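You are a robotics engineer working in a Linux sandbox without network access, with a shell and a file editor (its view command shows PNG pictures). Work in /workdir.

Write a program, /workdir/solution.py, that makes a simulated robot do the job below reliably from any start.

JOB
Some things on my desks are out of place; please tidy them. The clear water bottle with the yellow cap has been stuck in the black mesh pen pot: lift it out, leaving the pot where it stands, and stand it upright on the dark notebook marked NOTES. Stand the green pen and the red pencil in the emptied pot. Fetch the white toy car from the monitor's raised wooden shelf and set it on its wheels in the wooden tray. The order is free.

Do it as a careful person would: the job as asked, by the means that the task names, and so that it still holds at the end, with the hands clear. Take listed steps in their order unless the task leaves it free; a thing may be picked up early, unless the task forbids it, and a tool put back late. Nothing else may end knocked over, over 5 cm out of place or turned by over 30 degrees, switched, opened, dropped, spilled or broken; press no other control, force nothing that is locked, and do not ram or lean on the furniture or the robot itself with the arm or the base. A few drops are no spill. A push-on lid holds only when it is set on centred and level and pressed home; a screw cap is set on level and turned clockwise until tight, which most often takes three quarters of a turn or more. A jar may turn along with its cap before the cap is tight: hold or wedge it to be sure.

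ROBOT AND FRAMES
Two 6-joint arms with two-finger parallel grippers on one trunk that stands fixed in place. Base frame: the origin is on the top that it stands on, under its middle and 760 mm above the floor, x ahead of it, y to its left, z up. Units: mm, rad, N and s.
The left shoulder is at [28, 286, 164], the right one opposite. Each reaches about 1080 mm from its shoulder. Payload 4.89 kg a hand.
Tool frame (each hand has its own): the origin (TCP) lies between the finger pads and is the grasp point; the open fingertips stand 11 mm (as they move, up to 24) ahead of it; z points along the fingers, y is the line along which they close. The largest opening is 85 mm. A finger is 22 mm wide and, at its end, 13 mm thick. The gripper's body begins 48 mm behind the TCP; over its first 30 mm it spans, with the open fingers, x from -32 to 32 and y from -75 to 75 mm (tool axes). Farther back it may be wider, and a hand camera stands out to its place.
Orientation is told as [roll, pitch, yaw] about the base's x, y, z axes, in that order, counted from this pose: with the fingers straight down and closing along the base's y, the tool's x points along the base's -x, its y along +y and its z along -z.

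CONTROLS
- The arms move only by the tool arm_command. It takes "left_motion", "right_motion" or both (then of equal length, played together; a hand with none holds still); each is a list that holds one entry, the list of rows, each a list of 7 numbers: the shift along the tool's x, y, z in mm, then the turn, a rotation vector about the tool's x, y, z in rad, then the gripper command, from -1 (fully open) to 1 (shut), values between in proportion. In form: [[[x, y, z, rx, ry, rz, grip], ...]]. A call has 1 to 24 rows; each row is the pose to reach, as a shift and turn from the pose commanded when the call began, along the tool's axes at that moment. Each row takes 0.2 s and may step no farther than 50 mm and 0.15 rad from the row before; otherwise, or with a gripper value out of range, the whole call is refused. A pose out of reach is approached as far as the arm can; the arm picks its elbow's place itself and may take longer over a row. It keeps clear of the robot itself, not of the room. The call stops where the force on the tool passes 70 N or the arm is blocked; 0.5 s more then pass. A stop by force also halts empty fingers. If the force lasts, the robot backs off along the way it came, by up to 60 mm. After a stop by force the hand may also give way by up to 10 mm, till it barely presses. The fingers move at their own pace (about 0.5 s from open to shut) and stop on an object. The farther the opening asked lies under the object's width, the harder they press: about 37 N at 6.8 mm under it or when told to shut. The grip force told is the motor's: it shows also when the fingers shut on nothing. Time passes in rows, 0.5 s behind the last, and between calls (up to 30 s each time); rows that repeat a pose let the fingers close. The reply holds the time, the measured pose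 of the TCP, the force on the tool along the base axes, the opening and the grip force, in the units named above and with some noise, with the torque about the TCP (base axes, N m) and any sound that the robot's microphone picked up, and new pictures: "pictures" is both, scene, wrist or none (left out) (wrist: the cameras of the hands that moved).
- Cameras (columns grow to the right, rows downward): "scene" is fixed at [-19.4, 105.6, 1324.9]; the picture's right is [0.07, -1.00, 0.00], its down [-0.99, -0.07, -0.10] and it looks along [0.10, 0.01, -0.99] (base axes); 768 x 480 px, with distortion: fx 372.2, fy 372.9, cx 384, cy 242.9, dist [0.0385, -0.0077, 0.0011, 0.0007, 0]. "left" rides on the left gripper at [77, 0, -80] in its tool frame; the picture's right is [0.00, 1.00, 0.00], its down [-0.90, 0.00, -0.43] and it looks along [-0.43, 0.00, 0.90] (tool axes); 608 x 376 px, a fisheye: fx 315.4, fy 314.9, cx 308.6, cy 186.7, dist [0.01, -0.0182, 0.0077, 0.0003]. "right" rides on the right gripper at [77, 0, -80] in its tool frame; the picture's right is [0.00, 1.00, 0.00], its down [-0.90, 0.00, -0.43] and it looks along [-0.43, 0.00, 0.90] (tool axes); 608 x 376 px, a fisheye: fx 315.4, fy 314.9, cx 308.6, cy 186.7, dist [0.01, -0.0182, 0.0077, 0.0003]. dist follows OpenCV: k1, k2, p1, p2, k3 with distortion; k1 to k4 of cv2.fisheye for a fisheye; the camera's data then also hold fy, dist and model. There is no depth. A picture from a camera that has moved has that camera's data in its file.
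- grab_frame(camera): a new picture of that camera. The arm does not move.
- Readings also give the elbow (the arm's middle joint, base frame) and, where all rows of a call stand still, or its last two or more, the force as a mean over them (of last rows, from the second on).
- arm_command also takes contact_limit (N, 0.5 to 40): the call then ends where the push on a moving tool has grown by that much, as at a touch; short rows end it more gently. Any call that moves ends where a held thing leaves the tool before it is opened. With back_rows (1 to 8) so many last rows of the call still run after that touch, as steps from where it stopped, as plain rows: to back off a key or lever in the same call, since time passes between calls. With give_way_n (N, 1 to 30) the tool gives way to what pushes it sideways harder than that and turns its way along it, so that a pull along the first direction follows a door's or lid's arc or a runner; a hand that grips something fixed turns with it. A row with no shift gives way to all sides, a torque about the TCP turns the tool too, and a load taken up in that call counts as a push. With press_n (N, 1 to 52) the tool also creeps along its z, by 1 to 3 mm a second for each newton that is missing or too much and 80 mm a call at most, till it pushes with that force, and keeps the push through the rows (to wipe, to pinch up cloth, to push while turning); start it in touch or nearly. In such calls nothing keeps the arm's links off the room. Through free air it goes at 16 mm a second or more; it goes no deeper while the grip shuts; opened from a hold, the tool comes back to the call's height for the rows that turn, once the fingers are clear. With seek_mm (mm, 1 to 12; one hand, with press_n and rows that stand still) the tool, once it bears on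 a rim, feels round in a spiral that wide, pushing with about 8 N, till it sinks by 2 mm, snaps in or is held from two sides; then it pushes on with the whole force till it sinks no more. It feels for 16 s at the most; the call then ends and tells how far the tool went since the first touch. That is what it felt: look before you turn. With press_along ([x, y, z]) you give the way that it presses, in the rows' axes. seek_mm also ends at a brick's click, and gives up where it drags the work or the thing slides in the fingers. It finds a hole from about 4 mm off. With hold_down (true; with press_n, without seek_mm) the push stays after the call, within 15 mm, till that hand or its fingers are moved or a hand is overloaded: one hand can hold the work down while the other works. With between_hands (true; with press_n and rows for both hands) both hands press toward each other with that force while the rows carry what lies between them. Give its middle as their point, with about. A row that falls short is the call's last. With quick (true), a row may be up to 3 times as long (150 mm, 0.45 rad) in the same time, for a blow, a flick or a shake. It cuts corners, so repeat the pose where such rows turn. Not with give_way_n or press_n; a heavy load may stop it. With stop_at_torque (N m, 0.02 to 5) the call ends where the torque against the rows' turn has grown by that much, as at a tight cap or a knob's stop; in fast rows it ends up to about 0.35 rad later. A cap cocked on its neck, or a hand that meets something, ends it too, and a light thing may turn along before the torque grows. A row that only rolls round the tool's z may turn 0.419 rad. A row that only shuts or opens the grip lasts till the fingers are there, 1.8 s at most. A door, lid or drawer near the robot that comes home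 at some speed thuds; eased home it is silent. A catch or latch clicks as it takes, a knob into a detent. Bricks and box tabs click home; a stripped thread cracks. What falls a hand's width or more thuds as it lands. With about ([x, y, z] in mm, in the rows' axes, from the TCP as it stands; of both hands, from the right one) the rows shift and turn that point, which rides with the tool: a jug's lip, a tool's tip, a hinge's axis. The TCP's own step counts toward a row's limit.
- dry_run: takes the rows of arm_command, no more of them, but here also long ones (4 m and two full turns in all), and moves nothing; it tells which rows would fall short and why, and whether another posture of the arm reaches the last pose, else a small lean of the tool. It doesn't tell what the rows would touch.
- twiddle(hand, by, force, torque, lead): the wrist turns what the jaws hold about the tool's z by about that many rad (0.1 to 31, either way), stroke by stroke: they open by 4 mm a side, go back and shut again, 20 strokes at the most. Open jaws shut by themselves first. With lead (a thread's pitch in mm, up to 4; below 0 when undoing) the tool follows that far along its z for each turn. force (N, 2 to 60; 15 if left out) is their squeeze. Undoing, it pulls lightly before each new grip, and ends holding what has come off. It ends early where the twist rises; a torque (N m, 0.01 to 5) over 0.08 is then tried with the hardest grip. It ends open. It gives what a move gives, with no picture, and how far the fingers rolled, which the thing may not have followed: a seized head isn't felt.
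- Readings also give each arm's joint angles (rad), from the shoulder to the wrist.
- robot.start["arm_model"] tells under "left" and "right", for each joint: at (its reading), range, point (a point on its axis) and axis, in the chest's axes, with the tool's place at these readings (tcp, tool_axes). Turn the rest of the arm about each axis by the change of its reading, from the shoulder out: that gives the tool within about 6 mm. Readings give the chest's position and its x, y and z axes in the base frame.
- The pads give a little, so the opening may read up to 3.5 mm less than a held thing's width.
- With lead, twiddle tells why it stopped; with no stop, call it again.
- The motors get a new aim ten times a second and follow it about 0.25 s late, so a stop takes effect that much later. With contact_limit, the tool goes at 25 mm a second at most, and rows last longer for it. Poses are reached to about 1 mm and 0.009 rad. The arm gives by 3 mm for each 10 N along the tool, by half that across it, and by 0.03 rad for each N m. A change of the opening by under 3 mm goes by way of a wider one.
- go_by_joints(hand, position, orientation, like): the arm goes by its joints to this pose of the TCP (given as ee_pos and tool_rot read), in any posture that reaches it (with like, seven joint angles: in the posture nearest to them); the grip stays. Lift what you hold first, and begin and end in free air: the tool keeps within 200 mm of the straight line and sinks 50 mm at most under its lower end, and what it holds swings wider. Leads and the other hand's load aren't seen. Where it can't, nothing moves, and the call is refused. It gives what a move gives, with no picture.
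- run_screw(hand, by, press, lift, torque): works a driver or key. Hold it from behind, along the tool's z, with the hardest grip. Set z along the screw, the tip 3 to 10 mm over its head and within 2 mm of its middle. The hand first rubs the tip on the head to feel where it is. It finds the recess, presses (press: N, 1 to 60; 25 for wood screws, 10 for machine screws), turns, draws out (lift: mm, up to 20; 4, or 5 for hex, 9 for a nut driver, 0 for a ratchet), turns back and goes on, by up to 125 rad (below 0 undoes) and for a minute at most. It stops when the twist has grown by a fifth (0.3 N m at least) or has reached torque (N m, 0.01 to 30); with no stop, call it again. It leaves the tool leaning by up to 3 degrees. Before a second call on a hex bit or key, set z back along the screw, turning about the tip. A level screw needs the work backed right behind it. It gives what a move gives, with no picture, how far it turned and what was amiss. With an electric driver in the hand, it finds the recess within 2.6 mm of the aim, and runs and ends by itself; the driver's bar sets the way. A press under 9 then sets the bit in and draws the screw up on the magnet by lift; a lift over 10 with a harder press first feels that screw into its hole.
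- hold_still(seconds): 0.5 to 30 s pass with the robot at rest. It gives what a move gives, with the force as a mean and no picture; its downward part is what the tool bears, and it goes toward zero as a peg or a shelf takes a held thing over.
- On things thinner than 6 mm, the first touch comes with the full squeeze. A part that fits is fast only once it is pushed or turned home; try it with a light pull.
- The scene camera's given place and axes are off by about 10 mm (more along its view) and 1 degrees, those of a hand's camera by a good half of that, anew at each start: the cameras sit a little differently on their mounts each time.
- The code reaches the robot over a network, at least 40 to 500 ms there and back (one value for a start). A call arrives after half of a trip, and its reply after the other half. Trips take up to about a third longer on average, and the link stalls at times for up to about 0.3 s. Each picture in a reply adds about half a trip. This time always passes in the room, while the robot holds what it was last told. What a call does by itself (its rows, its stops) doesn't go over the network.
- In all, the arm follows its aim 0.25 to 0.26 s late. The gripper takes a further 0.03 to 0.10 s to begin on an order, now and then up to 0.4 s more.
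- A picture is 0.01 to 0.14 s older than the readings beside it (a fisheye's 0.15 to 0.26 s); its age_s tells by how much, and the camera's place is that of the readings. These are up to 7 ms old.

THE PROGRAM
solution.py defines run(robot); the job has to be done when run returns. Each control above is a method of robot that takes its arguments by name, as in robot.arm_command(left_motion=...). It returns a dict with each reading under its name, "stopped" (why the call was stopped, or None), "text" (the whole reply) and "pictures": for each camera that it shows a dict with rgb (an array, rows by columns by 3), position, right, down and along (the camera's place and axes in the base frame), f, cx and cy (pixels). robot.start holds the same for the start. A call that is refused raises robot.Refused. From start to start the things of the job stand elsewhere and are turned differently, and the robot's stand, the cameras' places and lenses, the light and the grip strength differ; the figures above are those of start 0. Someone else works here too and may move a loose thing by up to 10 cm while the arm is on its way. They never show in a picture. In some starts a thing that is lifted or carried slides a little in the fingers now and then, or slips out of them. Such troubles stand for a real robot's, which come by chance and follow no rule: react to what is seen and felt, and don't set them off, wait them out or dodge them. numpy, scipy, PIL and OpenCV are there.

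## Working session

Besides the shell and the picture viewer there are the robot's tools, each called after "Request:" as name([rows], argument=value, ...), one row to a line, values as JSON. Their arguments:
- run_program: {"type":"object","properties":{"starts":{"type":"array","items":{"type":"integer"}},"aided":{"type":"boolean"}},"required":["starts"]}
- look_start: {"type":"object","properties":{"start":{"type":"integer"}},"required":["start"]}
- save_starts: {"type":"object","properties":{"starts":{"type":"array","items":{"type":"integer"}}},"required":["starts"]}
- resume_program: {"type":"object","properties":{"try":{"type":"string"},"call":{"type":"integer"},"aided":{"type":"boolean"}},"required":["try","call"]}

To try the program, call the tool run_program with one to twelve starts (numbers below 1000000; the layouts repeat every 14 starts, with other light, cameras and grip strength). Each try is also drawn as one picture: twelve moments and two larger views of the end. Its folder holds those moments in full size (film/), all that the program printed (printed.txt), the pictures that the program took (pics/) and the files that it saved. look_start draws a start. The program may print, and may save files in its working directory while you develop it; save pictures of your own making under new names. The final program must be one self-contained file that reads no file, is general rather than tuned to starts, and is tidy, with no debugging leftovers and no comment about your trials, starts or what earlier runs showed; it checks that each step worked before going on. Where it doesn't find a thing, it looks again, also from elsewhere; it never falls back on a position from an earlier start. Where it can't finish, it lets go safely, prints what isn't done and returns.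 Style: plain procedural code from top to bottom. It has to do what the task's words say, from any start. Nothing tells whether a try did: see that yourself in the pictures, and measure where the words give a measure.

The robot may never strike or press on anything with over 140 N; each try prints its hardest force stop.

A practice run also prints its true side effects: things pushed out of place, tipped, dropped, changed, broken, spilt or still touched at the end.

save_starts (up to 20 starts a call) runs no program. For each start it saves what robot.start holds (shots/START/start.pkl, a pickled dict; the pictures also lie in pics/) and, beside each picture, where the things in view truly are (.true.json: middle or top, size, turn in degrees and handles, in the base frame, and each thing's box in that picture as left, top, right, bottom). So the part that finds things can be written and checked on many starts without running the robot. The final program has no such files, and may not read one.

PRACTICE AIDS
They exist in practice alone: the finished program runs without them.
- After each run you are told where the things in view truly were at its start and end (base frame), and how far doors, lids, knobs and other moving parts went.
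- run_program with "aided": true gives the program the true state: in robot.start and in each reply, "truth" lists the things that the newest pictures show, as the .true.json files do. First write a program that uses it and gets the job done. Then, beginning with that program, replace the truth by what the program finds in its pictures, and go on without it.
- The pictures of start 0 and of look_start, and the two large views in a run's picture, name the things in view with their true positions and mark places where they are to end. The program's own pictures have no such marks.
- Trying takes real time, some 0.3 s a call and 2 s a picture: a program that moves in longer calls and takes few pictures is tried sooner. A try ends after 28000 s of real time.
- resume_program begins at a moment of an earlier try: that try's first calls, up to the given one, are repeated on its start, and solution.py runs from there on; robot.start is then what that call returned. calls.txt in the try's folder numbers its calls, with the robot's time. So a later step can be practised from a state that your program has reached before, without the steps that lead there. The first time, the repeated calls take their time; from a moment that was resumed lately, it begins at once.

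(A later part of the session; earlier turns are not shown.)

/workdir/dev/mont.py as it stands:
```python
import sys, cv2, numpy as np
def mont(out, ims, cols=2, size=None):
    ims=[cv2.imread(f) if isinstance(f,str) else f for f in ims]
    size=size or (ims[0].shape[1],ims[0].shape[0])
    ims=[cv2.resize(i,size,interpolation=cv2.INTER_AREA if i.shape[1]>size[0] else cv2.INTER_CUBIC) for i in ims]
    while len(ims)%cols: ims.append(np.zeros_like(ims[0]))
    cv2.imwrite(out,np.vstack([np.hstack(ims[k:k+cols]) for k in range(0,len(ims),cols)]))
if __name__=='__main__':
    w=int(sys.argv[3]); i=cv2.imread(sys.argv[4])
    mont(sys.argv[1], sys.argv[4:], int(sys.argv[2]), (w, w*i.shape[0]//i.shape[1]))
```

View /workdir/dev/v.png

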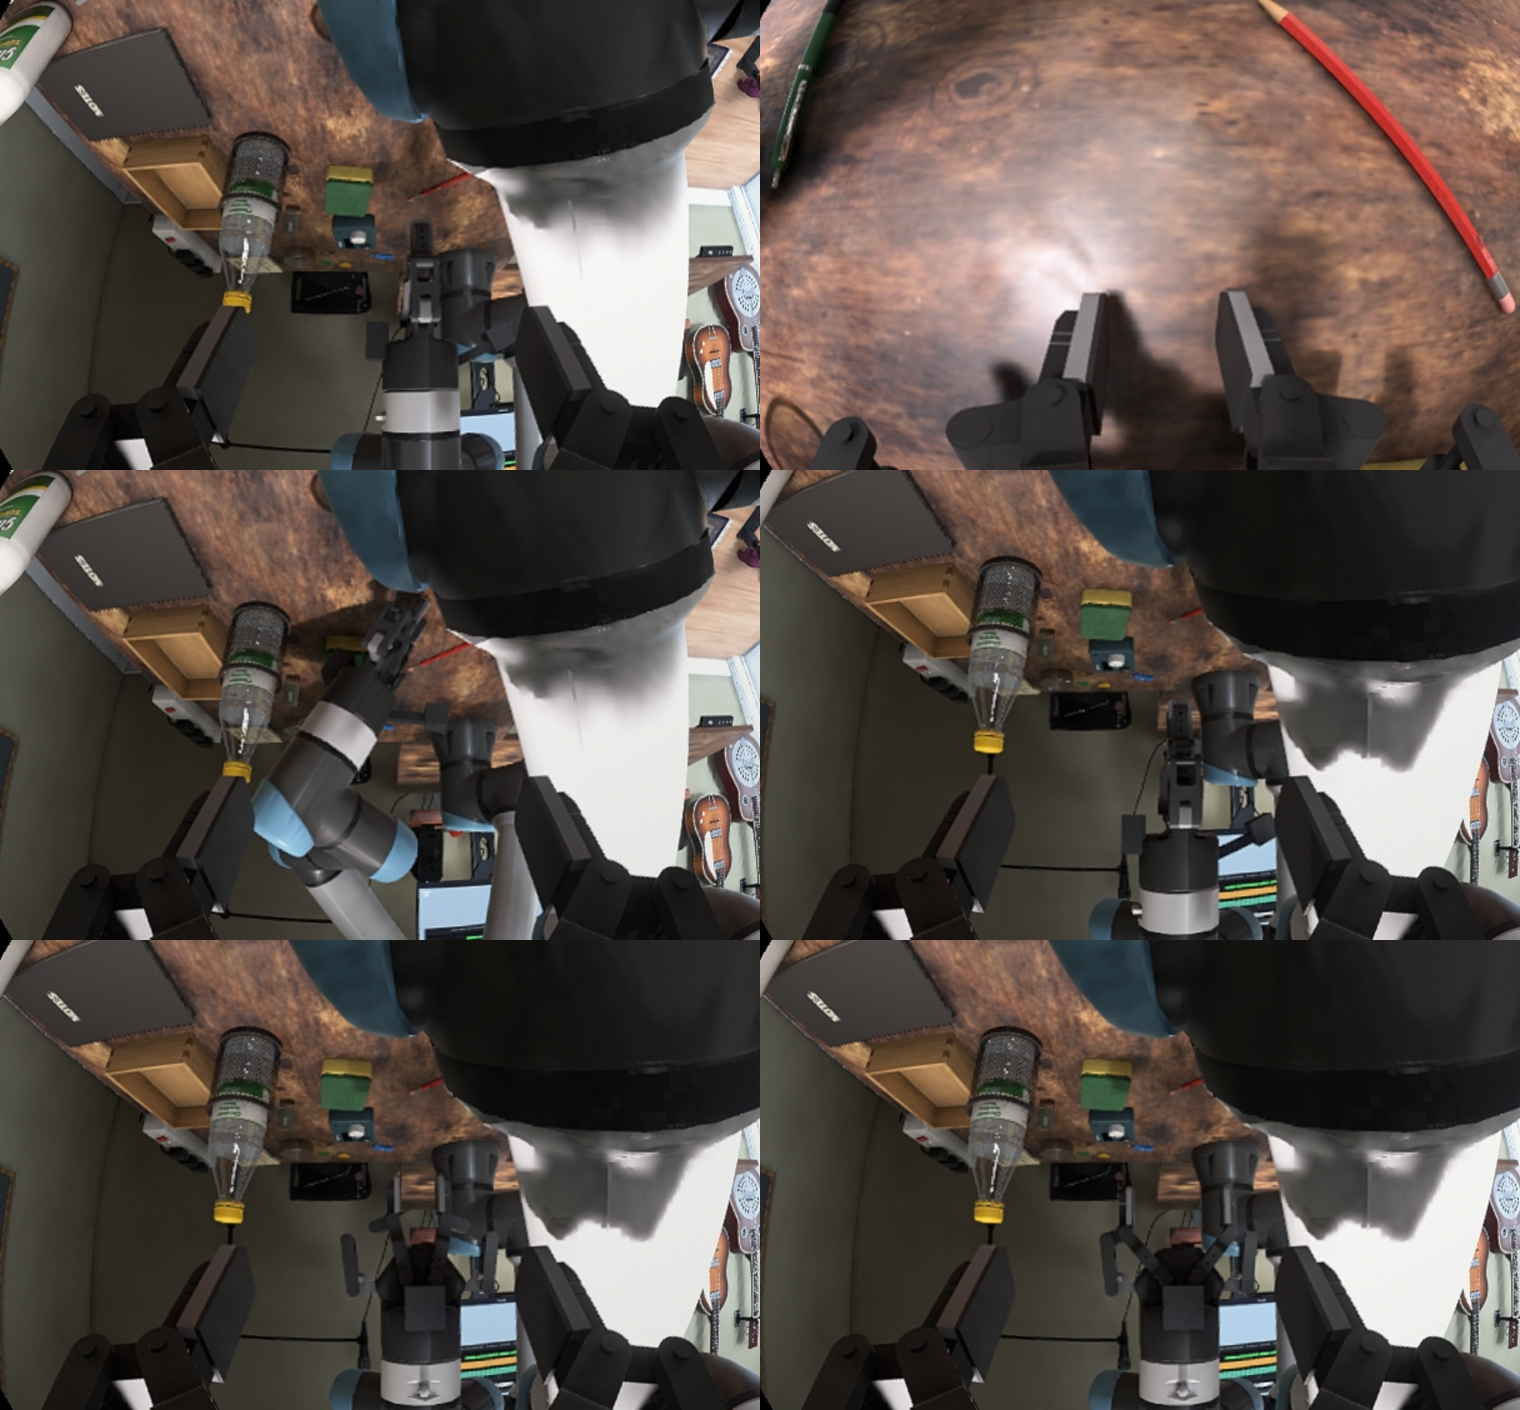

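```bash
cd /workdir/dev; df -h . | tail -1; cat > p1_motion.py <<'EOF'
import math
from types import SimpleNamespace

import cv2
import numpy as np
from scipy.optimize import least_squares
from scipy.spatial.transform import Rotation

# A pose is (x, y, z, yaw, lean) in mm and degrees; the fingers always close along a level line.
# With lean > 0 they point ahead along yaw and the camera is underneath, with lean < 0 it is on top.
UP = np.array([0.0, 0.0, 1.0])
FINGERS_DOWN = np.diag([-1.0, 1.0, -1.0])
SIDE = {"left": 1.0, "right": -1.0}
UPPER_ARM, FOREARM, WRIST_OFFSET, WRIST_LINK, TOOL_LENGTH = 425.0, 392.0, 134.0, 100.0, 242.0
FULL_OPENING = 85.0
TRAVEL_Z = 400.0

state = SimpleNamespace()


class Trouble(Exception):
    """A step did not work out."""


# ---------------------------------------------------------------- geometry of arm and hand

def flat(degrees):
    return np.array([math.cos(math.radians(degrees)), math.sin(math.radians(degrees)), 0.0])


def bearing(vector):
    return math.degrees(math.atan2(vector[1], vector[0]))


def wrap(degrees, around=0.0):
    return around + (degrees - around + 180.0) % 360.0 - 180.0


def unit(vector):
    return vector / np.linalg.norm(vector)


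def make_pose(point, yaw, lean):
    return np.array([point[0], point[1], point[2], yaw, lean], float)


def shifted(pose, by):
    return make_pose(pose[:3] + by, pose[3], pose[4])


def tool_axes(pose):
    ahead, lean = flat(pose[3]), math.radians(pose[4])
    along = ahead * math.sin(lean) - UP * math.cos(lean)
    return np.column_stack([-ahead * math.cos(lean) - UP * math.sin(lean), flat(pose[3] + 90), along])


def tip_length(opening):
    """How far the fingertips stand ahead of the TCP."""
    return float(np.interp(opening, [10, 35, 55, 75, 85], [24.3, 23.4, 20.1, 14.8, 11.0]))


def tip_drop(opening, lean):
    """How far the lowest corner of the fingertips lies under the TCP."""
    return tip_length(opening) * math.cos(math.radians(lean)) + 11.0 * abs(math.sin(math.radians(lean)))


def arm_base(hand):
    point = state.robot.start["arm_model"][hand]["point"][0]
    return np.array(point) + state.robot.start["chest position"]


def heading(hand, pose):
    """Direction in which the arm points when the tool is at this pose."""
    reach = pose[:3] - TOOL_LENGTH * tool_axes(pose)[:, 2] - arm_base(hand)
    sine = min(1.0, WRIST_OFFSET / max(math.hypot(reach[0], reach[1]), 1.0))
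    return wrap(bearing(reach), 40 * SIDE[hand]) + SIDE[hand] * math.degrees(math.asin(sine))


def unwound(hand, pose):
    """The same pose with the yaw that the last joint can reach."""
    return make_pose(pose, wrap(pose[3], heading(hand, pose)), pose[4])


def arm_points(hand, pose):
    """Shoulder, elbow and the wrist's corners for a pose, or None where the joints would be near their ends."""
    axes, base = tool_axes(pose), arm_base(hand)
    ahead = flat(heading(hand, pose))
    left = np.array([-ahead[1], ahead[0], 0.0])
    wrist = pose[:3] - TOOL_LENGTH * axes[:, 2]
    link = np.cross(axes[:, 2], left)
    if math.hypot(*(wrist - base)[:2]) < WRIST_OFFSET + 50 or np.linalg.norm(link) < 0.35:
        return None
    link = unit(link)
    inner = wrist - WRIST_LINK * link
    out, high = (inner - base) @ ahead, inner[2] - base[2]
    span = math.hypot(out, high)
    if not 170 < span < UPPER_ARM + FOREARM - 15 or link @ axes[:, 0] > math.cos(math.radians(14)):
        return None
    rise = math.atan2(high, out) + math.acos((UPPER_ARM**2 + span**2 - FOREARM**2) / (2 * UPPER_ARM * span))
    elbow = base + UPPER_ARM * (math.cos(rise) * ahead + math.sin(rise) * UP)
    offset = -SIDE[hand] * WRIST_OFFSET * left
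    return base + offset, elbow + offset, elbow, inner - offset, inner, wrist


# ---------------------------------------------------------------- moving

def call(control, **arguments):
    reply = getattr(state.robot, control)(**arguments)
    if "left_ee_pos" in reply:
        state.reading = reply
    return reply


def tool_frame(hand):
    turn = Rotation.from_euler("xyz", state.reading[hand + "_tool_rot"]).as_matrix()
    return np.array(state.reading[hand + "_ee_pos"], float), turn @ FINGERS_DOWN


def pose_now(hand):
    _, pitch, yaw = np.degrees(state.reading[hand + "_tool_rot"])
    return unwound(hand, make_pose(state.reading[hand + "_ee_pos"], yaw, -pitch))


def gap(hand):
    return state.reading[hand + "_finger_gap"]


def rows_for(hand, poses):
    origin, axes = tool_frame(hand)
    grip = 1.0 - 2.0 * state.opening[hand] / FULL_OPENING
    return [[*(axes.T @ (pose[:3] - origin)).tolist(),
             *Rotation.from_matrix(axes.T @ tool_axes(pose)).as_rotvec().tolist(), grip] for pose in poses]


def subdivide(poses, step, turn):
    """Poses along the straight legs through the given ones, at most step mm and turn degrees apart."""
    result = []
    for a, b in zip(poses, poses[1:]):
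        count = math.ceil(max(np.linalg.norm(b[:3] - a[:3]) / step, np.linalg.norm(b[3:] - a[3:]) / turn, 1e-6))
        result += [a + (b - a) * (i + 1) / count for i in range(count)]
    return result


def move(hand, poses, step=40.0, **options):
    """Go through the poses in straight legs. Returns why the arm stopped early, or None."""
    todo = subdivide([pose_now(hand), *poses], step, 7.0)
    while todo:
        reply = call("arm_command", **{hand + "_motion": [rows_for(hand, todo[:22])]}, **options)
        if reply["stopped"]:
            return reply["stopped"]
        todo = todo[22:]
    return None


def go(hand, poses, step=40.0):
    """Move through free air and make sure that the tool has arrived."""
    stopped = move(hand, poses, step)
    error = pose_now(hand) - poses[-1]
    if stopped or np.linalg.norm(error[:3]) > 12 or np.abs(wrap(error[3:])).max() > 4:
        raise Trouble(f"the {hand} arm did not get where it should ({stopped or 'it fell short'})")


def set_opening(hand, opening):
    state.opening[hand] = float(np.clip(opening, 0.0, FULL_OPENING))
    row = [0.0] * 6 + [1.0 - 2.0 * state.opening[hand] / FULL_OPENING]
    call("arm_command", **{hand + "_motion": [[row] * 3]})
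    return gap(hand)


def swing(hand, start, goal):
    """Poses on an arc round the arm's base from start to goal."""
    base = arm_base(hand)
    ends = [np.array([math.hypot(*(pose[:2] - base[:2])), wrap(bearing(pose[:3] - base), 40 * SIDE[hand]), *pose[2:]])
            for pose in (start, goal)]
    count = 1 + int(abs(ends[1][1] - ends[0][1]) // 20)
    arc = [ends[0] + (ends[1] - ends[0]) * (i + 1) / count for i in range(count)]
    return [make_pose(base * [1, 1, 0] + radius * flat(angle) + z * UP, yaw, lean) for radius, angle, z, yaw, lean in arc]


def route(hand, start, goal, height=TRAVEL_Z):
    """Up to the height, round to the goal and down to it."""
    goal = unwound(hand, goal)
    first, last = (make_pose([pose[0], pose[1], max(pose[2], height)], pose[3], pose[4]) for pose in (start, goal))
    return [first, *swing(hand, first, last), goal]


def travel(hand, goal, height=TRAVEL_Z, step=40.0):
    go(hand, route(hand, pose_now(hand), goal, height), step)


def can_follow(hand, poses):
    """Whether the arm can go through these poses without meeting the robot or the end of a joint."""
    try:
        reply = call("dry_run", **{hand + "_motion": [rows_for(hand, poses)]})
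    except state.robot.Refused:
        return False
    state.dry_text = reply["text"]
    return "would fall short" not in reply["text"]


def park(hand):
    travel(hand, make_pose(arm_base(hand) * [1, 1, 0] + 430 * flat(SIDE[hand] * (40 if hand == "left" else 55)) + 420 * UP, SIDE[hand] * 60, 0))
EOF
cat > devhooks.py <<'EOF'

import pickle as _pickle
_count = [0]
def dev_save(view, tag, truth):
    d = dict(view); d['rgb'] = cv2.imencode('.png', view['rgb'])[1]; d['tag'] = tag; d['truth'] = truth
    _count[0] += 1
    _pickle.dump(d, open('v%03d_%s.pkl' % (_count[0], tag), 'wb'))
EOF
cat > aided1.py <<'EOF'

KNOWN = {}
def look(hand, tag):
    r = call("grab_frame", camera=hand)
    v = dict(r["pictures"][hand]); v['hand'] = hand
    if hand != 'scene': v['tool'] = tool_frame(hand); v['gap'] = gap(hand)
    dev_save(v, tag, r.get('truth'))
    for t in r.get('truth') or []:
        if 'centre' in t and t['name'] in ('water bottle','notebook','pen','pencil','pen pot','toy coupe','wooden tray','lid'):
            old = KNOWN.get(t['name'])
            if old and np.linalg.norm(np.subtract(old['centre'], t['centre'])) > 2:
                print('   moved', tag, round(state.reading['time_s'],1), t['name'], old['centre'], '->', t['centre'], t['yaw'], t.get('tilt'))
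            KNOWN[t['name']] = t
        if t['name'] == 'pen pot' and 'top' in t and 'pen pot' not in KNOWN:
            KNOWN['pen pot'] = dict(centre=[t['top'][0], t['top'][1], 49])
    return v
def at(name): return np.array(KNOWN[name]['centre'], float)
def say(*a): print(round(state.reading['time_s'],1), *a)
def status(hand): return state.reading[hand+'_ee_pos'], gap(hand), state.reading[hand+'_force'], state.reading[hand+'_finger_force'], state.reading['stopped']

def survey(hand):
    s = SIDE[hand]
    for x, y, z, yaw, lean in [(450, 120, 400, -10, -25), (430, -110, 400, -70, -22), (230, -60, 400, -150, -12), (260, 90, 400, -90, -20)]:
        travel(hand, make_pose([x, s*y, z], s*yaw, lean)); look(hand, 'survey')

def do_bottle(hand='left'):
    cap = at('lid') + 7*UP
    yaw = heading(hand, make_pose(cap, 0, 0)) - 20*SIDE[hand]
    travel(hand, make_pose(cap + 110*UP, yaw, -15)); look(hand, 'cap'); cap = at('lid') + 7*UP
    set_opening(hand, 60)
    go(hand, [make_pose(cap + 45*UP, yaw, 0)]); look(hand, 'cap2'); cap = at('lid') + 7*UP
    go(hand, [make_pose(cap + 45*UP, yaw, 0)])
    print(move(hand, [make_pose(cap + 4*UP, yaw, 0)], 5, contact_limit=5))
    set_opening(hand, 0); say('bottle grasp', status(hand))
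    go(hand, [make_pose(cap + 20*UP, yaw, 0)], 8); call('hold_still', seconds=0.6); say('bottle lifted', status(hand))
    go(hand, [make_pose(cap + 115*UP, yaw, 0)], 15); say('bottle up', status(hand)); look(hand, 'held')
    nb = at('notebook')*[1,1,0]
    go(hand, [make_pose(nb + (cap[2]+115)*UP, yaw, 0)], 20); look(hand, 'held2'); say('bottle over', status(hand))
    nb = at('notebook')*[1,1,0]
    go(hand, [make_pose(nb + (cap[2]+115)*UP, yaw, 0), make_pose(nb + (cap[2]+30)*UP, yaw, 0)], 20); look(hand, 'held3')
    move(hand, [make_pose(nb + (cap[2]-5)*UP, yaw, 0)], 3, contact_limit=4); say('bottle down', status(hand))
    set_opening(hand, 70)
    go(hand, [shifted(pose_now(hand), 110*UP)], 20); look(hand, 'placed')

def spheres(hand, pose):
    pts = arm_points(hand, pose)
    if pts is None: return None
    A = tool_axes(pose)
    loc = np.array([[0,55,-55,22],[0,-55,-55,22],[0,0,-85,42],[0,0,-130,42],[0,0,-180,42],[0,0,-242,58],[82,0,-88,22]], float)
    out = [np.c_[loc[:,:3]@A.T + pose[:3], loc[:,3]]]
    for a, b in [(2,3),(3,4),(4,5)]:
        out.append(np.c_[np.linspace(pts[a], pts[b], 5), np.full(5, 55.0)])
    return np.vstack(out)
def clearance(hand, poses, cyl):
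    worst = 1e9
    for p in subdivide(poses, 50, 20):
        s = spheres(hand, p)
        if s is None: return -999
        for x, y, r, top in cyl:
            d = np.hypot(np.maximum(np.hypot(s[:,0]-x, s[:,1]-y)-r, 0), np.maximum(s[:,2]-top, 0)) - s[:,3]
            worst = min(worst, d.min())
    return worst

def plan_stick(name, length, hands, used):
    c = at(name); d = flat(KNOWN[name]['yaw']); pot = at('pen pot'); b = at('water bottle')
    cyl = [(b[0], b[1], 33, 230), (pot[0]+200, pot[1]-270, 62, 272), (pot[0]-120, pot[1]-315, 60, 52)]
    opts = []
    for hand in hands:
        for e in (1, -1):
            for gl in (-35, -25, -15):
                pinch = c + e*d*(length/2 - 20)
                g = make_pose([0,0,0], bearing(e*d), gl); A = tool_axes(g)
                p = pinch*[1,1,0] - (A[:,2]*19 + A[:,0]*-6)*[1,1,0] + UP*(tip_drop(10, gl) + 1.0)
                g = unwound(hand, make_pose(p, g[3], gl))
                foot = A.T @ (c - e*d*length/2 - p)
                c1 = clearance(hand, [shifted(g, 270*UP), g], cyl)
                if c1 < 0: continue
                for yaw in range(-180, 180, 30):
                    if used is not None and abs(wrap(yaw-used)) < 55: continue
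                    q = make_pose([0,0,0], yaw, gl + 76); B = tool_axes(q)
                    side = 0 if used is None else -8*flat(used)
                    q = unwound(hand, make_pose(pot*[1,1,0] - 6*flat(yaw) + side + 4*UP - B@foot, yaw, q[4]))
                    over = shifted(q, 125*UP - 10*flat(yaw))
                    way = route(hand, g, over, 270)
                    c2 = clearance(hand, [g]+way+[q], cyl)
                    if c2 < 0: continue
                    cost = -min(c1, c2, 60) + 0.1*abs(q[3]-g[3]) + 0.5*(gl+35) + 0.1*abs(q[3]-heading(hand,q)) + (15 if hand != state.active else 0)
                    opts.append((cost, hand, g, way, q, foot, c1, c2))
    opts.sort(key=lambda o: o[0]); say(name, len(opts), 'options')
    return opts

def do_stick(name, length, used):
    for hand in (state.active, 'right' if state.active == 'left' else 'left'):
        if hand != state.active:
            park(state.active); state.active = hand; survey(hand)
        set_opening(hand, 36)
        bad = set(); plan = None
        for o in plan_stick(name, length, [hand], used):
            _, hand, g, way, q, foot, c1, c2 = o
            if tuple(g) in bad: continue
            first = route(hand, pose_now(hand), g, 330)
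            if not can_follow(hand, first): bad.add(tuple(g)); print('  no', g.round(), state.dry_text[:170]); continue
            if can_follow(hand, first + way + [q]): plan = o; break
            print('  no2', q.round(), state.dry_text[:170])
        if plan: break
    say(name, 'plan', hand, g.round(), q.round(), round(c1), round(c2))
    c0 = at(name)
    travel(hand, shifted(g, 200*UP), 330); look(hand, name+'_high')
    go(hand, [shifted(g, 50*UP)]); look(hand, name+'_low')
    if np.linalg.norm(at(name)-c0) > 3:
        go(hand, [shifted(g, 300*UP)]); return do_stick(name, length, used)
    go(hand, [shifted(g, 12*UP)], 20)
    print(move(hand, [g], 4, contact_limit=4))
    set_opening(hand, 0); say(name, 'grasp', status(hand))
    go(hand, [shifted(g, 30*UP)], 10); look(hand, name+'_lift'); say(name, 'lift', status(hand))
    def inhand():
        t = KNOWN[name]; o, A = tool_frame(hand)
        print('     in hand', (A.T@(at(name)-o)).round(1), t['tilt'], t['yaw'], t['foot_top_z'])
    inhand()
    p0 = at('pen pot')
    go(hand, way, 30); look(hand, name+'_over'); say(name, 'over', status(hand)); inhand()
    q = shifted(q, at('pen pot')-p0)
    go(hand, [shifted(q, 125*UP - 10*flat(q[3])), shifted(q, 15*UP)], 15); look(hand, name+'_in'); inhand()
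    move(hand, [shifted(q, -6*UP)], 3, contact_limit=2.5); say(name, 'down', status(hand), q.round(1))
    set_opening(hand, 30)
    p = pose_now(hand); back = shifted(p, -60*tool_axes(p)[:,2])
    go(hand, [back, shifted(back, 100*UP)], 20); look(hand, name+'_placed')
    travel(hand, make_pose(at('pen pot')*[1,1,0] + 330*UP, q[3], -20), 330); look(hand, name+'_placed2')
    print('   ', KNOWN[name])
    return q[3]

def do_car(hand='left'):
    if state.active != hand: park(state.active); state.active = hand
    set_opening(hand, 85)
    travel(hand, make_pose([60, 790, 400], 90, 10)); look(hand, 'shelf')
    go(hand, [make_pose([-120, 780, 400], 90, 10)]); look(hand, 'shelf')
    go(hand, [make_pose([-50, 770, 290], 90, 30)]); look(hand, 'shelf')
    c = at('toy coupe'); yaw = wrap(KNOWN['toy coupe']['yaw'] + 90, 90)
    if abs(yaw-90) > 90: yaw = wrap(yaw+180, 90)
    yaw = wrap(yaw+180, heading(hand, pose_now(hand))); lean = -38
    go(hand, [make_pose([c[0], 740, 330], 90, 0), make_pose([c[0], 740, 330], yaw, -10), make_pose([c[0], 800, 260], yaw, lean)]); look(hand, 'car_far')
    for k in range(2):
        c = at('toy coupe'); yaw = wrap(KNOWN['toy coupe']['yaw'] - 90, yaw)
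        g = make_pose([0,0,0], yaw, lean); A = tool_axes(g)
        g = make_pose(c*[1,1,0] - (A[:,2]*10 - 3*A[:,0])*[1,1,0] + UP*(159 + tip_drop(72, lean) + 1.5), yaw, lean)
        pre = shifted(g, 28*UP + 25*flat(yaw))
        go(hand, [pre], 25); look(hand, 'car_near')
    say('car pre', status(hand), g.round(1))
    print(move(hand, [shifted(g, 18*UP + 5*flat(yaw)), g], 4, contact_limit=4))
    set_opening(hand, 0); say('car grasp', status(hand))
    go(hand, [shifted(g, 15*UP)], 8); look(hand, 'car_lift')
    def inhand():
        t = KNOWN['toy coupe']; o, A = tool_frame(hand)
        print('     in hand', (A.T@(at('toy coupe')-o)).round(1), t['tilt'], t['yaw'], t['foot_top_z'], gap(hand))
    inhand(); off = A.T @ (c - g[:3])
    go(hand, [shifted(g, 25*UP + 190*flat(yaw))], 25); look(hand, 'car_out'); inhand()
    tr = at('wooden tray')
    qy = wrap(KNOWN['wooden tray']['yaw'] + 90, heading(hand, make_pose(tr, 0, 0)))
    best = None
    for y in (qy, qy+180):
        q = unwound(hand, make_pose(tr*[1,1,0] + UP*(g[2]-159+6), y, lean))
        if arm_points(hand, q) is not None and (best is None or abs(q[3]-heading(hand,q)) < abs(best[3]-heading(hand,best))): best = q
    q = best
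    way = route(hand, pose_now(hand), shifted(q, 150*UP), 260)
    say('car way', can_follow(hand, way+[q]), state.dry_text[:200], q.round())
    go(hand, way, 30); look(hand, 'tray'); inhand()
    q = shifted(q, at('wooden tray')-tr - 15*flat(q[3]) - (tool_axes(q)@off)*[1,1,0])
    go(hand, [shifted(q, 100*UP), shifted(q, 12*UP)], 20); look(hand, 'tray2'); inhand()
    move(hand, [shifted(q, -6*UP)], 3, contact_limit=3); say('car down', status(hand), q.round(1))
    go(hand, [shifted(pose_now(hand), 0.7*UP)])
    set_opening(hand, 85)
    go(hand, [shifted(q, 30*UP), shifted(q, 200*UP)], 20); look(hand, 'car_placed')
    print('   ', KNOWN['toy coupe'])

def run(robot):
    state.robot, state.reading, state.opening, state.active = robot, robot.start, {"left": 85.0, "right": 85.0}, 'left'
    for hand in SIDE:
        p = pose_now(hand); go(hand, [make_pose([p[0], p[1], 420], p[3], p[4])])
    park('right')
    survey('left')
    do_bottle()
    pot = at('pen pot')*[1,1,0]
    travel('left', make_pose(pot + 310*UP, pose_now('left')[3], -20), 330); look('left', 'pot')
    go('left', [make_pose(pot + 310*UP + 70*flat(120), pose_now('left')[3], -10)]); look('left', 'pot')
    used = do_stick('pen', 142, None)
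    do_stick('pencil', 172, used)
    do_car()
    survey('left')
EOF
cat p1_motion.py devhooks.py aided1.py > ../solution.py
```

```text
/dev/vda        252G  1.6G   80G   2% /
```

Request:
run_program(starts=[0], aided=true)

```text
start 0: the program ran to its end; ended at 177 s after 121 calls; force stops 0; side effects: none; picture: runs/005_start0/film.png
truly, at the start (base frame, mm): water bottle middle [400.0, 0.0, 111.0], turned 0.0 degrees; notebook middle [440.0, -160.0, 7.0], turned -88.0 degrees; pen middle [108.0, 7.0, 5.0], turned -103.0 degrees; pen pot top [400.0, 0.0, 4.0], turned 0.0 degrees; pencil middle [122.0, -89.0, 4.0], turned 1.0 degrees; toy coupe middle [-53.0, 947.0, 167.0], turned 4.0 degrees; wooden tray top [530.0, 60.0, 6.0], turned 90.0 degrees; spray bottle trigger middle [563.0, -270.0, 225.0], turned to -0.0 degrees (shut 0.0, open 20.0); spray bottle middle [600.0, -270.0, 135.0], turned 0.0 degrees; lid middle [400.0, 0.0, 214.0], turned 0.0 degrees; power strip switch middle [652.0, 215.0, 40.0], turned to 12.0 degrees (shut -12.0, open 12.0); water dish middle [590.0, -400.0, 20.0], turned 0.0 degrees; wooden tray middle [530.0, 60.0, 23.0], turned 90.0 degrees; capo jaw middle [526.0, -310.0, 6.0], turned to -0.0 degrees (shut 0.0, open 25.0); guitar capo middle [512.0, -312.0, 6.0], turned 100.0 degrees; aa battery middle [501.0, 314.0, 7.0], turned 20.0 degrees
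truly, at the end (base frame, mm): water bottle middle [439.0, -164.0, 120.0], turned 0.0 degrees; notebook middle [440.0, -160.0, 7.0], turned -88.0 degrees; pen middle [403.0, -6.0, 63.0], turned -61.0 degrees; pen pot top [400.0, 0.0, 4.0], turned 0.0 degrees; pencil middle [416.0, -10.0, 77.0], turned -62.0 degrees; toy coupe middle [-53.0, 946.0, 167.0], turned 8.0 degrees; wooden tray top [530.0, 60.0, 6.0], turned 90.0 degrees; lid middle [439.0, -164.0, 223.0], turned 0.0 degrees; sponge middle [290.0, 90.0, 16.0]; tempo dial middle [282.0, 213.0, 35.0], turned to 67.5 degrees (shut 0.0, open 270.0); pen pot middle [400.0, 0.0, 49.0], turned 0.0 degrees; wireless headphones middle [315.0, -670.0, 37.0], turned -80.0 degrees; metronome switch middle [272.0, 265.0, 32.0], turned to -12.0 degrees (shut -12.0, open 12.0); metronome middle [290.0, 240.0, 14.0], turned -90.0 degrees; harmonica middle [400.0, 200.0, 11.0], turned -105.0 degrees
truly, parts that move: spray bottle trigger turns from 0 (shut) to 20 (open) degrees: -0 at the start, -0 to -0 on the way, -0 at the end; power strip switch turns from -12 (shut) to 12 (open) degrees: 12 at the start, 12 to 12 on the way, 12 at the end; capo jaw turns from 0 (shut) to 25 (open) degrees: -0 at the start, -0 to -0 on the way, -0 at the end; tempo dial turns from 0 (shut) to 270 (open) degrees: 67.5 at the start, 67.5 to 67.5 on the way, 67.5 at the end; metronome switch turns from -12 (shut) to 12 (open) degrees: -12 at the start, -12 to -12 on the way, -12 at the end; drive gain knob turns from 0 (shut) to 270 (open) degrees: 135 at the start, 135 to 135 on the way, 135 at the end; drive tone knob turns from 0 (shut) to 270 (open) degrees: 135 at the start, 135 to 135 on the way, 135 at the end; drive pedal footswitch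 slides from 0 (shut) to 2 (open) mm: -0 at the start, -0 to -0 on the way, -0 at the end
 plan left [191. -88.  28.   1. -25.] [404.   7. 160.   0.  51.] 76 84
None
90.1 pencil grasp ([191.2, -88.5, 26.8], 7.6, [-0.3, -0.4, -0.1], 36.9, None)
   moved pencil_lift 91.5 pencil [122.0, -89.0, 4.0] -> [213.0, -86.0, 35.0] 3.0 4
91.5 pencil lift ([190.7, -87.3, 58.2], 7.6, [0.5, -0.1, 0.0], 36.6, None)
     in hand [-30.1   1.   11.5] 4 3.0 [30.0, 40.0]
   moved pencil_over 96.5 pencil [213.0, -86.0, 35.0] -> [422.0, 8.0, 301.0] 5.0 76
96.5 pencil over ([394.0, 7.4, 284.7], 7.6, [-0.1, 0.2, -0.3], 36.8, None)
     in hand [-30.3   0.7  11.6] 76 5.0 [216.0, 385.0]
   moved pencil_in 99.2 pencil [422.0, 8.0, 301.0] -> [432.0, 7.0, 190.0] 7.0 76
     in hand [-29.7   0.9  11.4] 76 7.0 [106.0, 274.0]
101.4 pencil down ([404.0, 7.3, 153.9], 7.6, [-0.4, 0.1, 0.0], 36.8, None) [404.4   6.9 159.7   0.   51. ]
   moved pencil_placed 105.2 pen [410.0, -18.0, 70.0] -> [403.0, -6.0, 63.0] -61.0 55
   moved pencil_placed 105.2 pencil [432.0, 7.0, 190.0] -> [416.0, -10.0, 77.0] -62.0 110
    {'name': 'pencil', 'centre': [416.0, -10.0, 77.0], 'size': [172.0, 8.0, 8.0], 'yaw': -62.0, 'tilt': 110, 'foot_top_z': [3.0, 151.0]}
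133.7 car pre ([-50.3, 917.9, 208.3], 85.4, [1.2, -3.0, -0.3], 0.1, None) [-51.7 943.2 179.6 274.  -38. ]
stopped in row 2 (left hand): the force on the tool changed by as much as was asked; the commanded pose now lies on the row's line, as far along as the tool got
136.7 car grasp ([-50.2, 918.0, 208.2], 0.0, [-0.2, -0.9, -0.4], 29.8, None)
   moved car_lift 138.2 toy coupe [-52.0, 947.0, 167.0] -> [-53.0, 953.0, 167.0] 5.0 0
     in hand [-13.4   0.1  32.3] 0 5.0 [158.0, 176.0] 0.0
   moved car_out 140.6 toy coupe [-53.0, 953.0, 167.0] -> [-53.0, 946.0, 167.0] 8.0 0
     in hand [132.9  -1.1 143.4] 0 8.0 [159.0, 176.0] 0.0
140.6 car way False left hand would fall short: row 7 (row 7: joint 6 at its end (1 is at the shoulder); short by 115.0 mm and 3.944 rad; another posture of the arm reaches the last pose) [530.  60.  27.   0. -38.]
     in hand [450.2 887.4 370. ] 0 8.0 [159.0, 176.0] 0.0
     in hand [529.1 886.1 250.1] 0 8.0 [159.0, 176.0] 0.0
158.4 car down ([518.9, 60.3, 31.5], 0.0, [0.3, -0.1, 0.4], 30.3, "stopped in row 5 (left hand): the force on the tool changed by as much as was asked; the commanded pose now lies on the row's line, as far along as the tool got") [518.8  60.   26.6   0.  -38. ]
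    {'name': 'toy coupe', 'centre': [-53.0, 946.0, 167.0], 'size': [74.0, 27.0, 17.0], 'yaw': 8.0, 'tilt': 0, 'foot_top_z': [159.0, 176.0]}
```

```bash
cd /workdir/dev; head -24 ../runs/005_start0/printed.txt | cut -c1-260; ls ../runs/005_start0/*.pkl | xargs -n1 basename | tr '\n' ' '; cat > vs.py <<'EOF'
import sys, glob, pickle, cv2
from mont import mont
def load(f):
    v=pickle.load(open(f,'rb')); v['rgb']=cv2.imdecode(v['rgb'],1); v['file']=f; return v
if __name__=='__main__':
    # vs.py cols width globs...
    fs=[f for g in sys.argv[3:] for f in sorted(glob.glob('../runs/'+g+'*.pkl'))]
    ims=[]
    for f in fs:
        i=load(f)['rgb'][...,::-1].copy(); cv2.putText(i,f[8:-4],(5,18),0,0.6,(0,255,255),2); ims.append(i)
    w=int(sys.argv[2]); mont('v.png',ims,int(sys.argv[1]),(w,w*376//608))
EOF
python3 vs.py 3 560 '005*/v*pencil_low' '005*/v*pencil_lift' '005*/v*pencil_over' '005*/v*pencil_placed2'  '005*/v*car_far' '005*/v*car_near' '005*/v*cap2' '005*/v*held2'
```

```text
None
28.7 bottle grasp ([400.2, 0.5, 225.6], 31.0, [-0.7, -0.2, -0.3], 36.6, None)
31.0 bottle lifted ([399.9, 0.5, 240.9], 31.0, [-0.1, 0.1, -3.7], 36.9, None)
33.0 bottle up ([400.3, -1.0, 336.2], 31.0, [-0.3, -0.8, -3.9], 36.3, None)
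   moved held 33.0 water bottle [400.0, 0.0, 111.0] -> [400.0, -2.0, 221.0] 0.0 1
   moved held 33.0 lid [400.0, 0.0, 214.0] -> [401.0, -1.0, 324.0] 0.0 1
   moved held2 35.6 water bottle [400.0, -2.0, 221.0] -> [439.0, -160.0, 220.0] 0.0 0
   moved held2 35.6 lid [401.0, -1.0, 324.0] -> [440.0, -160.0, 323.0] 0.0 0
35.6 bottle over ([439.1, -159.3, 335.3], 31.0, [0.5, 1.3, -4.3], 36.7, None)
   moved held3 37.6 water bottle [439.0, -160.0, 220.0] -> [440.0, -161.0, 136.0] 0.0 0
   moved held3 37.6 lid [440.0, -160.0, 323.0] -> [440.0, -161.0, 239.0] 0.0 0
39.9 bottle down ([440.5, -160.7, 235.1], 31.0, [-0.9, -1.0, -2.1], 36.8, "stopped in row 7 (left hand): the force on the tool changed by as much as was asked; the commanded pose now lies on the row's line, as far along as the tool got")
   moved placed 43.3 water bottle [440.0, -161.0, 136.0] -> [439.0, -164.0, 120.0] 0.0 0
   moved placed 43.3 lid [440.0, -161.0, 239.0] -> [439.0, -164.0, 223.0] 0.0 0
50.1 pen 35 options
50.1 pen plan left [  95.  -49.   27. -103.  -35.] [402.  -3. 134. -60.  41.] 182 139
None
60.0 pen grasp ([95.1, -48.2, 27.4], 9.0, [0.5, -0.6, 0.0], 37.0, None)
   moved pen_lift 61.2 pen [108.0, 7.0, 5.0] -> [109.0, 7.0, 36.0] -105.0 2
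61.2 pen lift ([95.3, -49.4, 58.4], 9.0, [0.3, -0.1, 0.1], 36.3, None)
     in hand [34.4  0.3 51.8] 2 -105.0 [30.0, 42.0]
   moved pen_over 67.2 pen [109.0, 7.0, 36.0] -> [402.0, -1.0, 197.0] -68.0 76
67.2 pen over ([397.2, 5.5, 258.0], 9.0, [0.4, -0.5, -0.1], 37.0, None)
     in hand [34.   0.7 51.3] 76 -68.0 [127.0, 267.0]
v001_survey.pkl v002_survey.pkl v003_survey.pkl v004_survey.pkl v005_cap.pkl v006_cap2.pkl v007_held.pkl v008_held2.pkl v009_held3.pkl v010_placed.pkl v011_pot.pkl v012_pot.pkl v013_pen_high.pkl v014_pen_low.pkl v015_pen_lift.pkl v016_pen_over.pkl v017_pen_in.pkl v018_pen_placed.pkl v019_pen_placed2.pkl v020_pencil_high.pkl v021_pencil_low.pkl v022_pencil_lift.pkl v023_pencil_over.pkl v024_pencil_in.pkl v025_pencil_placed.pkl v026_pencil_placed2.pkl v027_shelf.pkl v028_shelf.pkl v029_shelf.pkl v030_car_far.pkl v031_car_near.pkl v032_car_near.pkl v033_car_lift.pkl v034_car_out.pkl v035_tray.pkl v036_tray2.pkl v037_car_placed.pkl v038_survey.pkl v039_survey.pkl v040_survey.pkl v041_survey.pkl 
```

View /workdir/dev/v.png

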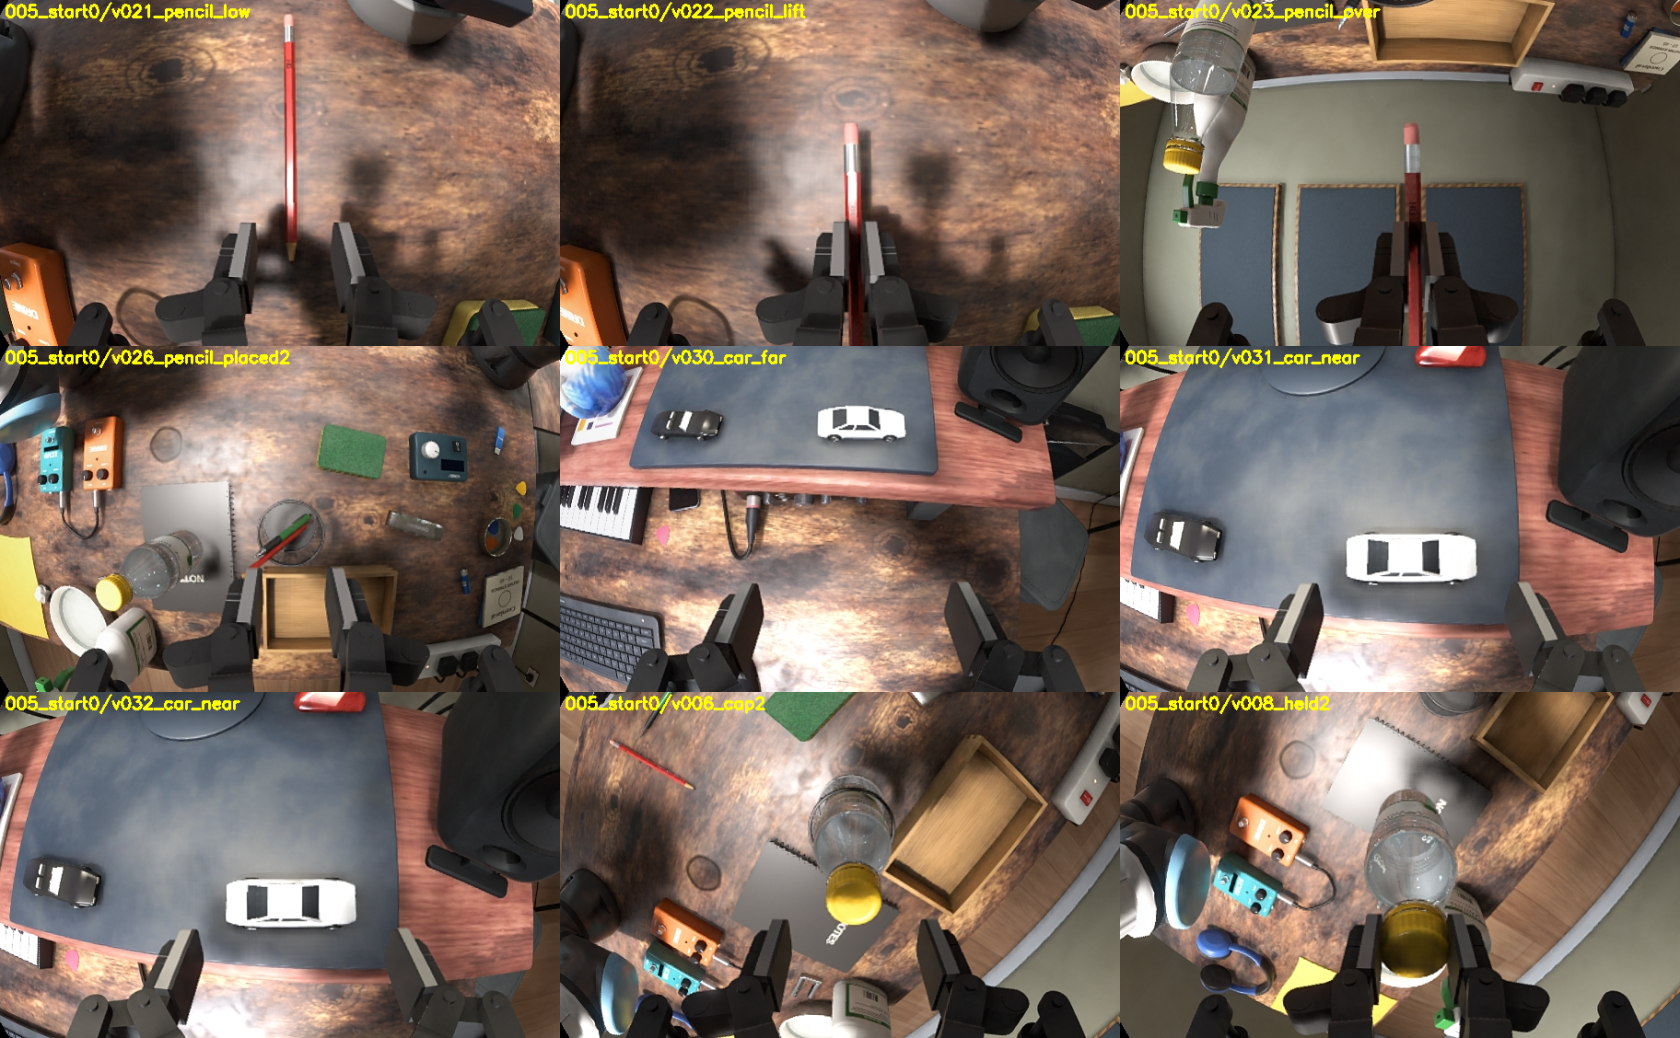

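```bash
cd /workdir/dev; python3 - <<'EOF'
s=open('aided1.py').read()
s=s.replace("""    print(move(hand, [g], 4, contact_limit=4))
    set_opening(hand, 0); say(name, 'grasp', status(hand))
    go(hand, [shifted(g, 30*UP)], 10); look(hand, name+'_lift'); say(name, 'lift', status(hand))
""","""    st = move(hand, [g], 4, contact_limit=4); look(hand, name+'_at')
    if st or np.linalg.norm(at(name)-c0) > 3:
        print('   retry', st); go(hand, [shifted(g, 300*UP)]); look(hand, name+'_again'); return do_stick(name, length, used)
    set_opening(hand, 0); say(name, 'grasp', status(hand))
    go(hand, [shifted(g, 30*UP)], 10); look(hand, name+'_lift'); say(name, 'lift', status(hand))
    if gap(hand) < 3:
        set_opening(hand, 36); go(hand, [shifted(g, 300*UP)]); look(hand, name+'_again'); return do_stick(name, length, used)
""")
s=s.replace("""    go(hand, way, 30); look(hand, name+'_over');""","""    try: go(hand, way, 30)
    except Trouble as e:
        say('TROUBLE', e, status(hand), state.reading['text'][-300:]); look(hand, name+'_lost'); set_opening(hand, 36); survey(hand); print(KNOWN[name]); return do_stick(name, length, used)
    look(hand, name+'_over');""")
s=s.replace("pre = shifted(g, 28*UP + 25*flat(yaw))\n        go(hand, [pre], 25)","pre = shifted(g, 8*UP + 45*flat(yaw))\n        go(hand, [shifted(pre, 60*flat(yaw)), pre] if k == 0 else [pre], 25)")
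s=s.replace("print(move(hand, [shifted(g, 18*UP + 5*flat(yaw)), g], 4, contact_limit=4))\n","st = move(hand, [shifted(g, 6*UP + 5*flat(yaw)), g], 4, contact_limit=4); look(hand, 'car_at')\n    if st or np.linalg.norm(at('toy coupe')-c) > 3:\n        print('   retry', st); go(hand, [shifted(g, 8*UP), shifted(g, 8*UP + 190*flat(yaw))], 25); return do_car()\n")
s=s.replace("go(hand, [shifted(g, 15*UP)], 8); look(hand, 'car_lift')","go(hand, [shifted(g, 8*UP)], 4); look(hand, 'car_lift')")
s=s.replace("shifted(g, 25*UP + 190*flat(yaw))], 25); look(hand, 'car_out')","shifted(g, 8*UP + 150*flat(yaw))], 25); look(hand, 'car_out')")
s=s.replace("    say('car way', can_follow(hand, way+[q]), state.dry_text[:200], q.round())\n","")
s=s.replace("""    print(move(hand, [make_pose(cap + 4*UP, yaw, 0)], 5, contact_limit=5))
""","""    st = move(hand, [make_pose(cap + 4*UP, yaw, 0)], 5, contact_limit=5); look(hand, 'cap_at')
    if st or np.linalg.norm(at('lid') + 7*UP - cap) > 3:
        print('   retry', st); go(hand, [make_pose(cap + 150*UP, yaw, 0)]); look(hand, 'cap'); return do_bottle()
""")
s=s.replace("""def run(robot):
""","""def run(robot):
    try: run1(robot)
    except Trouble as e:
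        say('TROUBLE', e, status(state.active), state.reading['text'][-300:]); look(state.active, 'trouble'); look('scene', 'trouble')

def run1(robot):
""")
s=s.replace("    do_car()\n    survey('left')","    do_car()\n    travel('left', make_pose([450, 120, 400], -10, -25)); look('left', 'end'); travel('left', make_pose([430, -110, 400], -70, -22)); look('left', 'end')")
s=s.replace("""if old and np.linalg.norm(np.subtract(old['centre'], t['centre'])) > 2:""","""if old and np.linalg.norm(np.subtract(old['centre'], t['centre'])) > 2 and not (hand != 'scene' and gap(hand) > 2 and state.opening[hand] == 0 and np.linalg.norm(tool_frame(hand)[0]-t['centre']) < 130):""")
open('aided1.py','w').write(s)
EOF
cat p1_motion.py devhooks.py aided1.py > ../solution.py; echo 'print("\n"*1500)' > /dev/null
```

```text
(no output)
```

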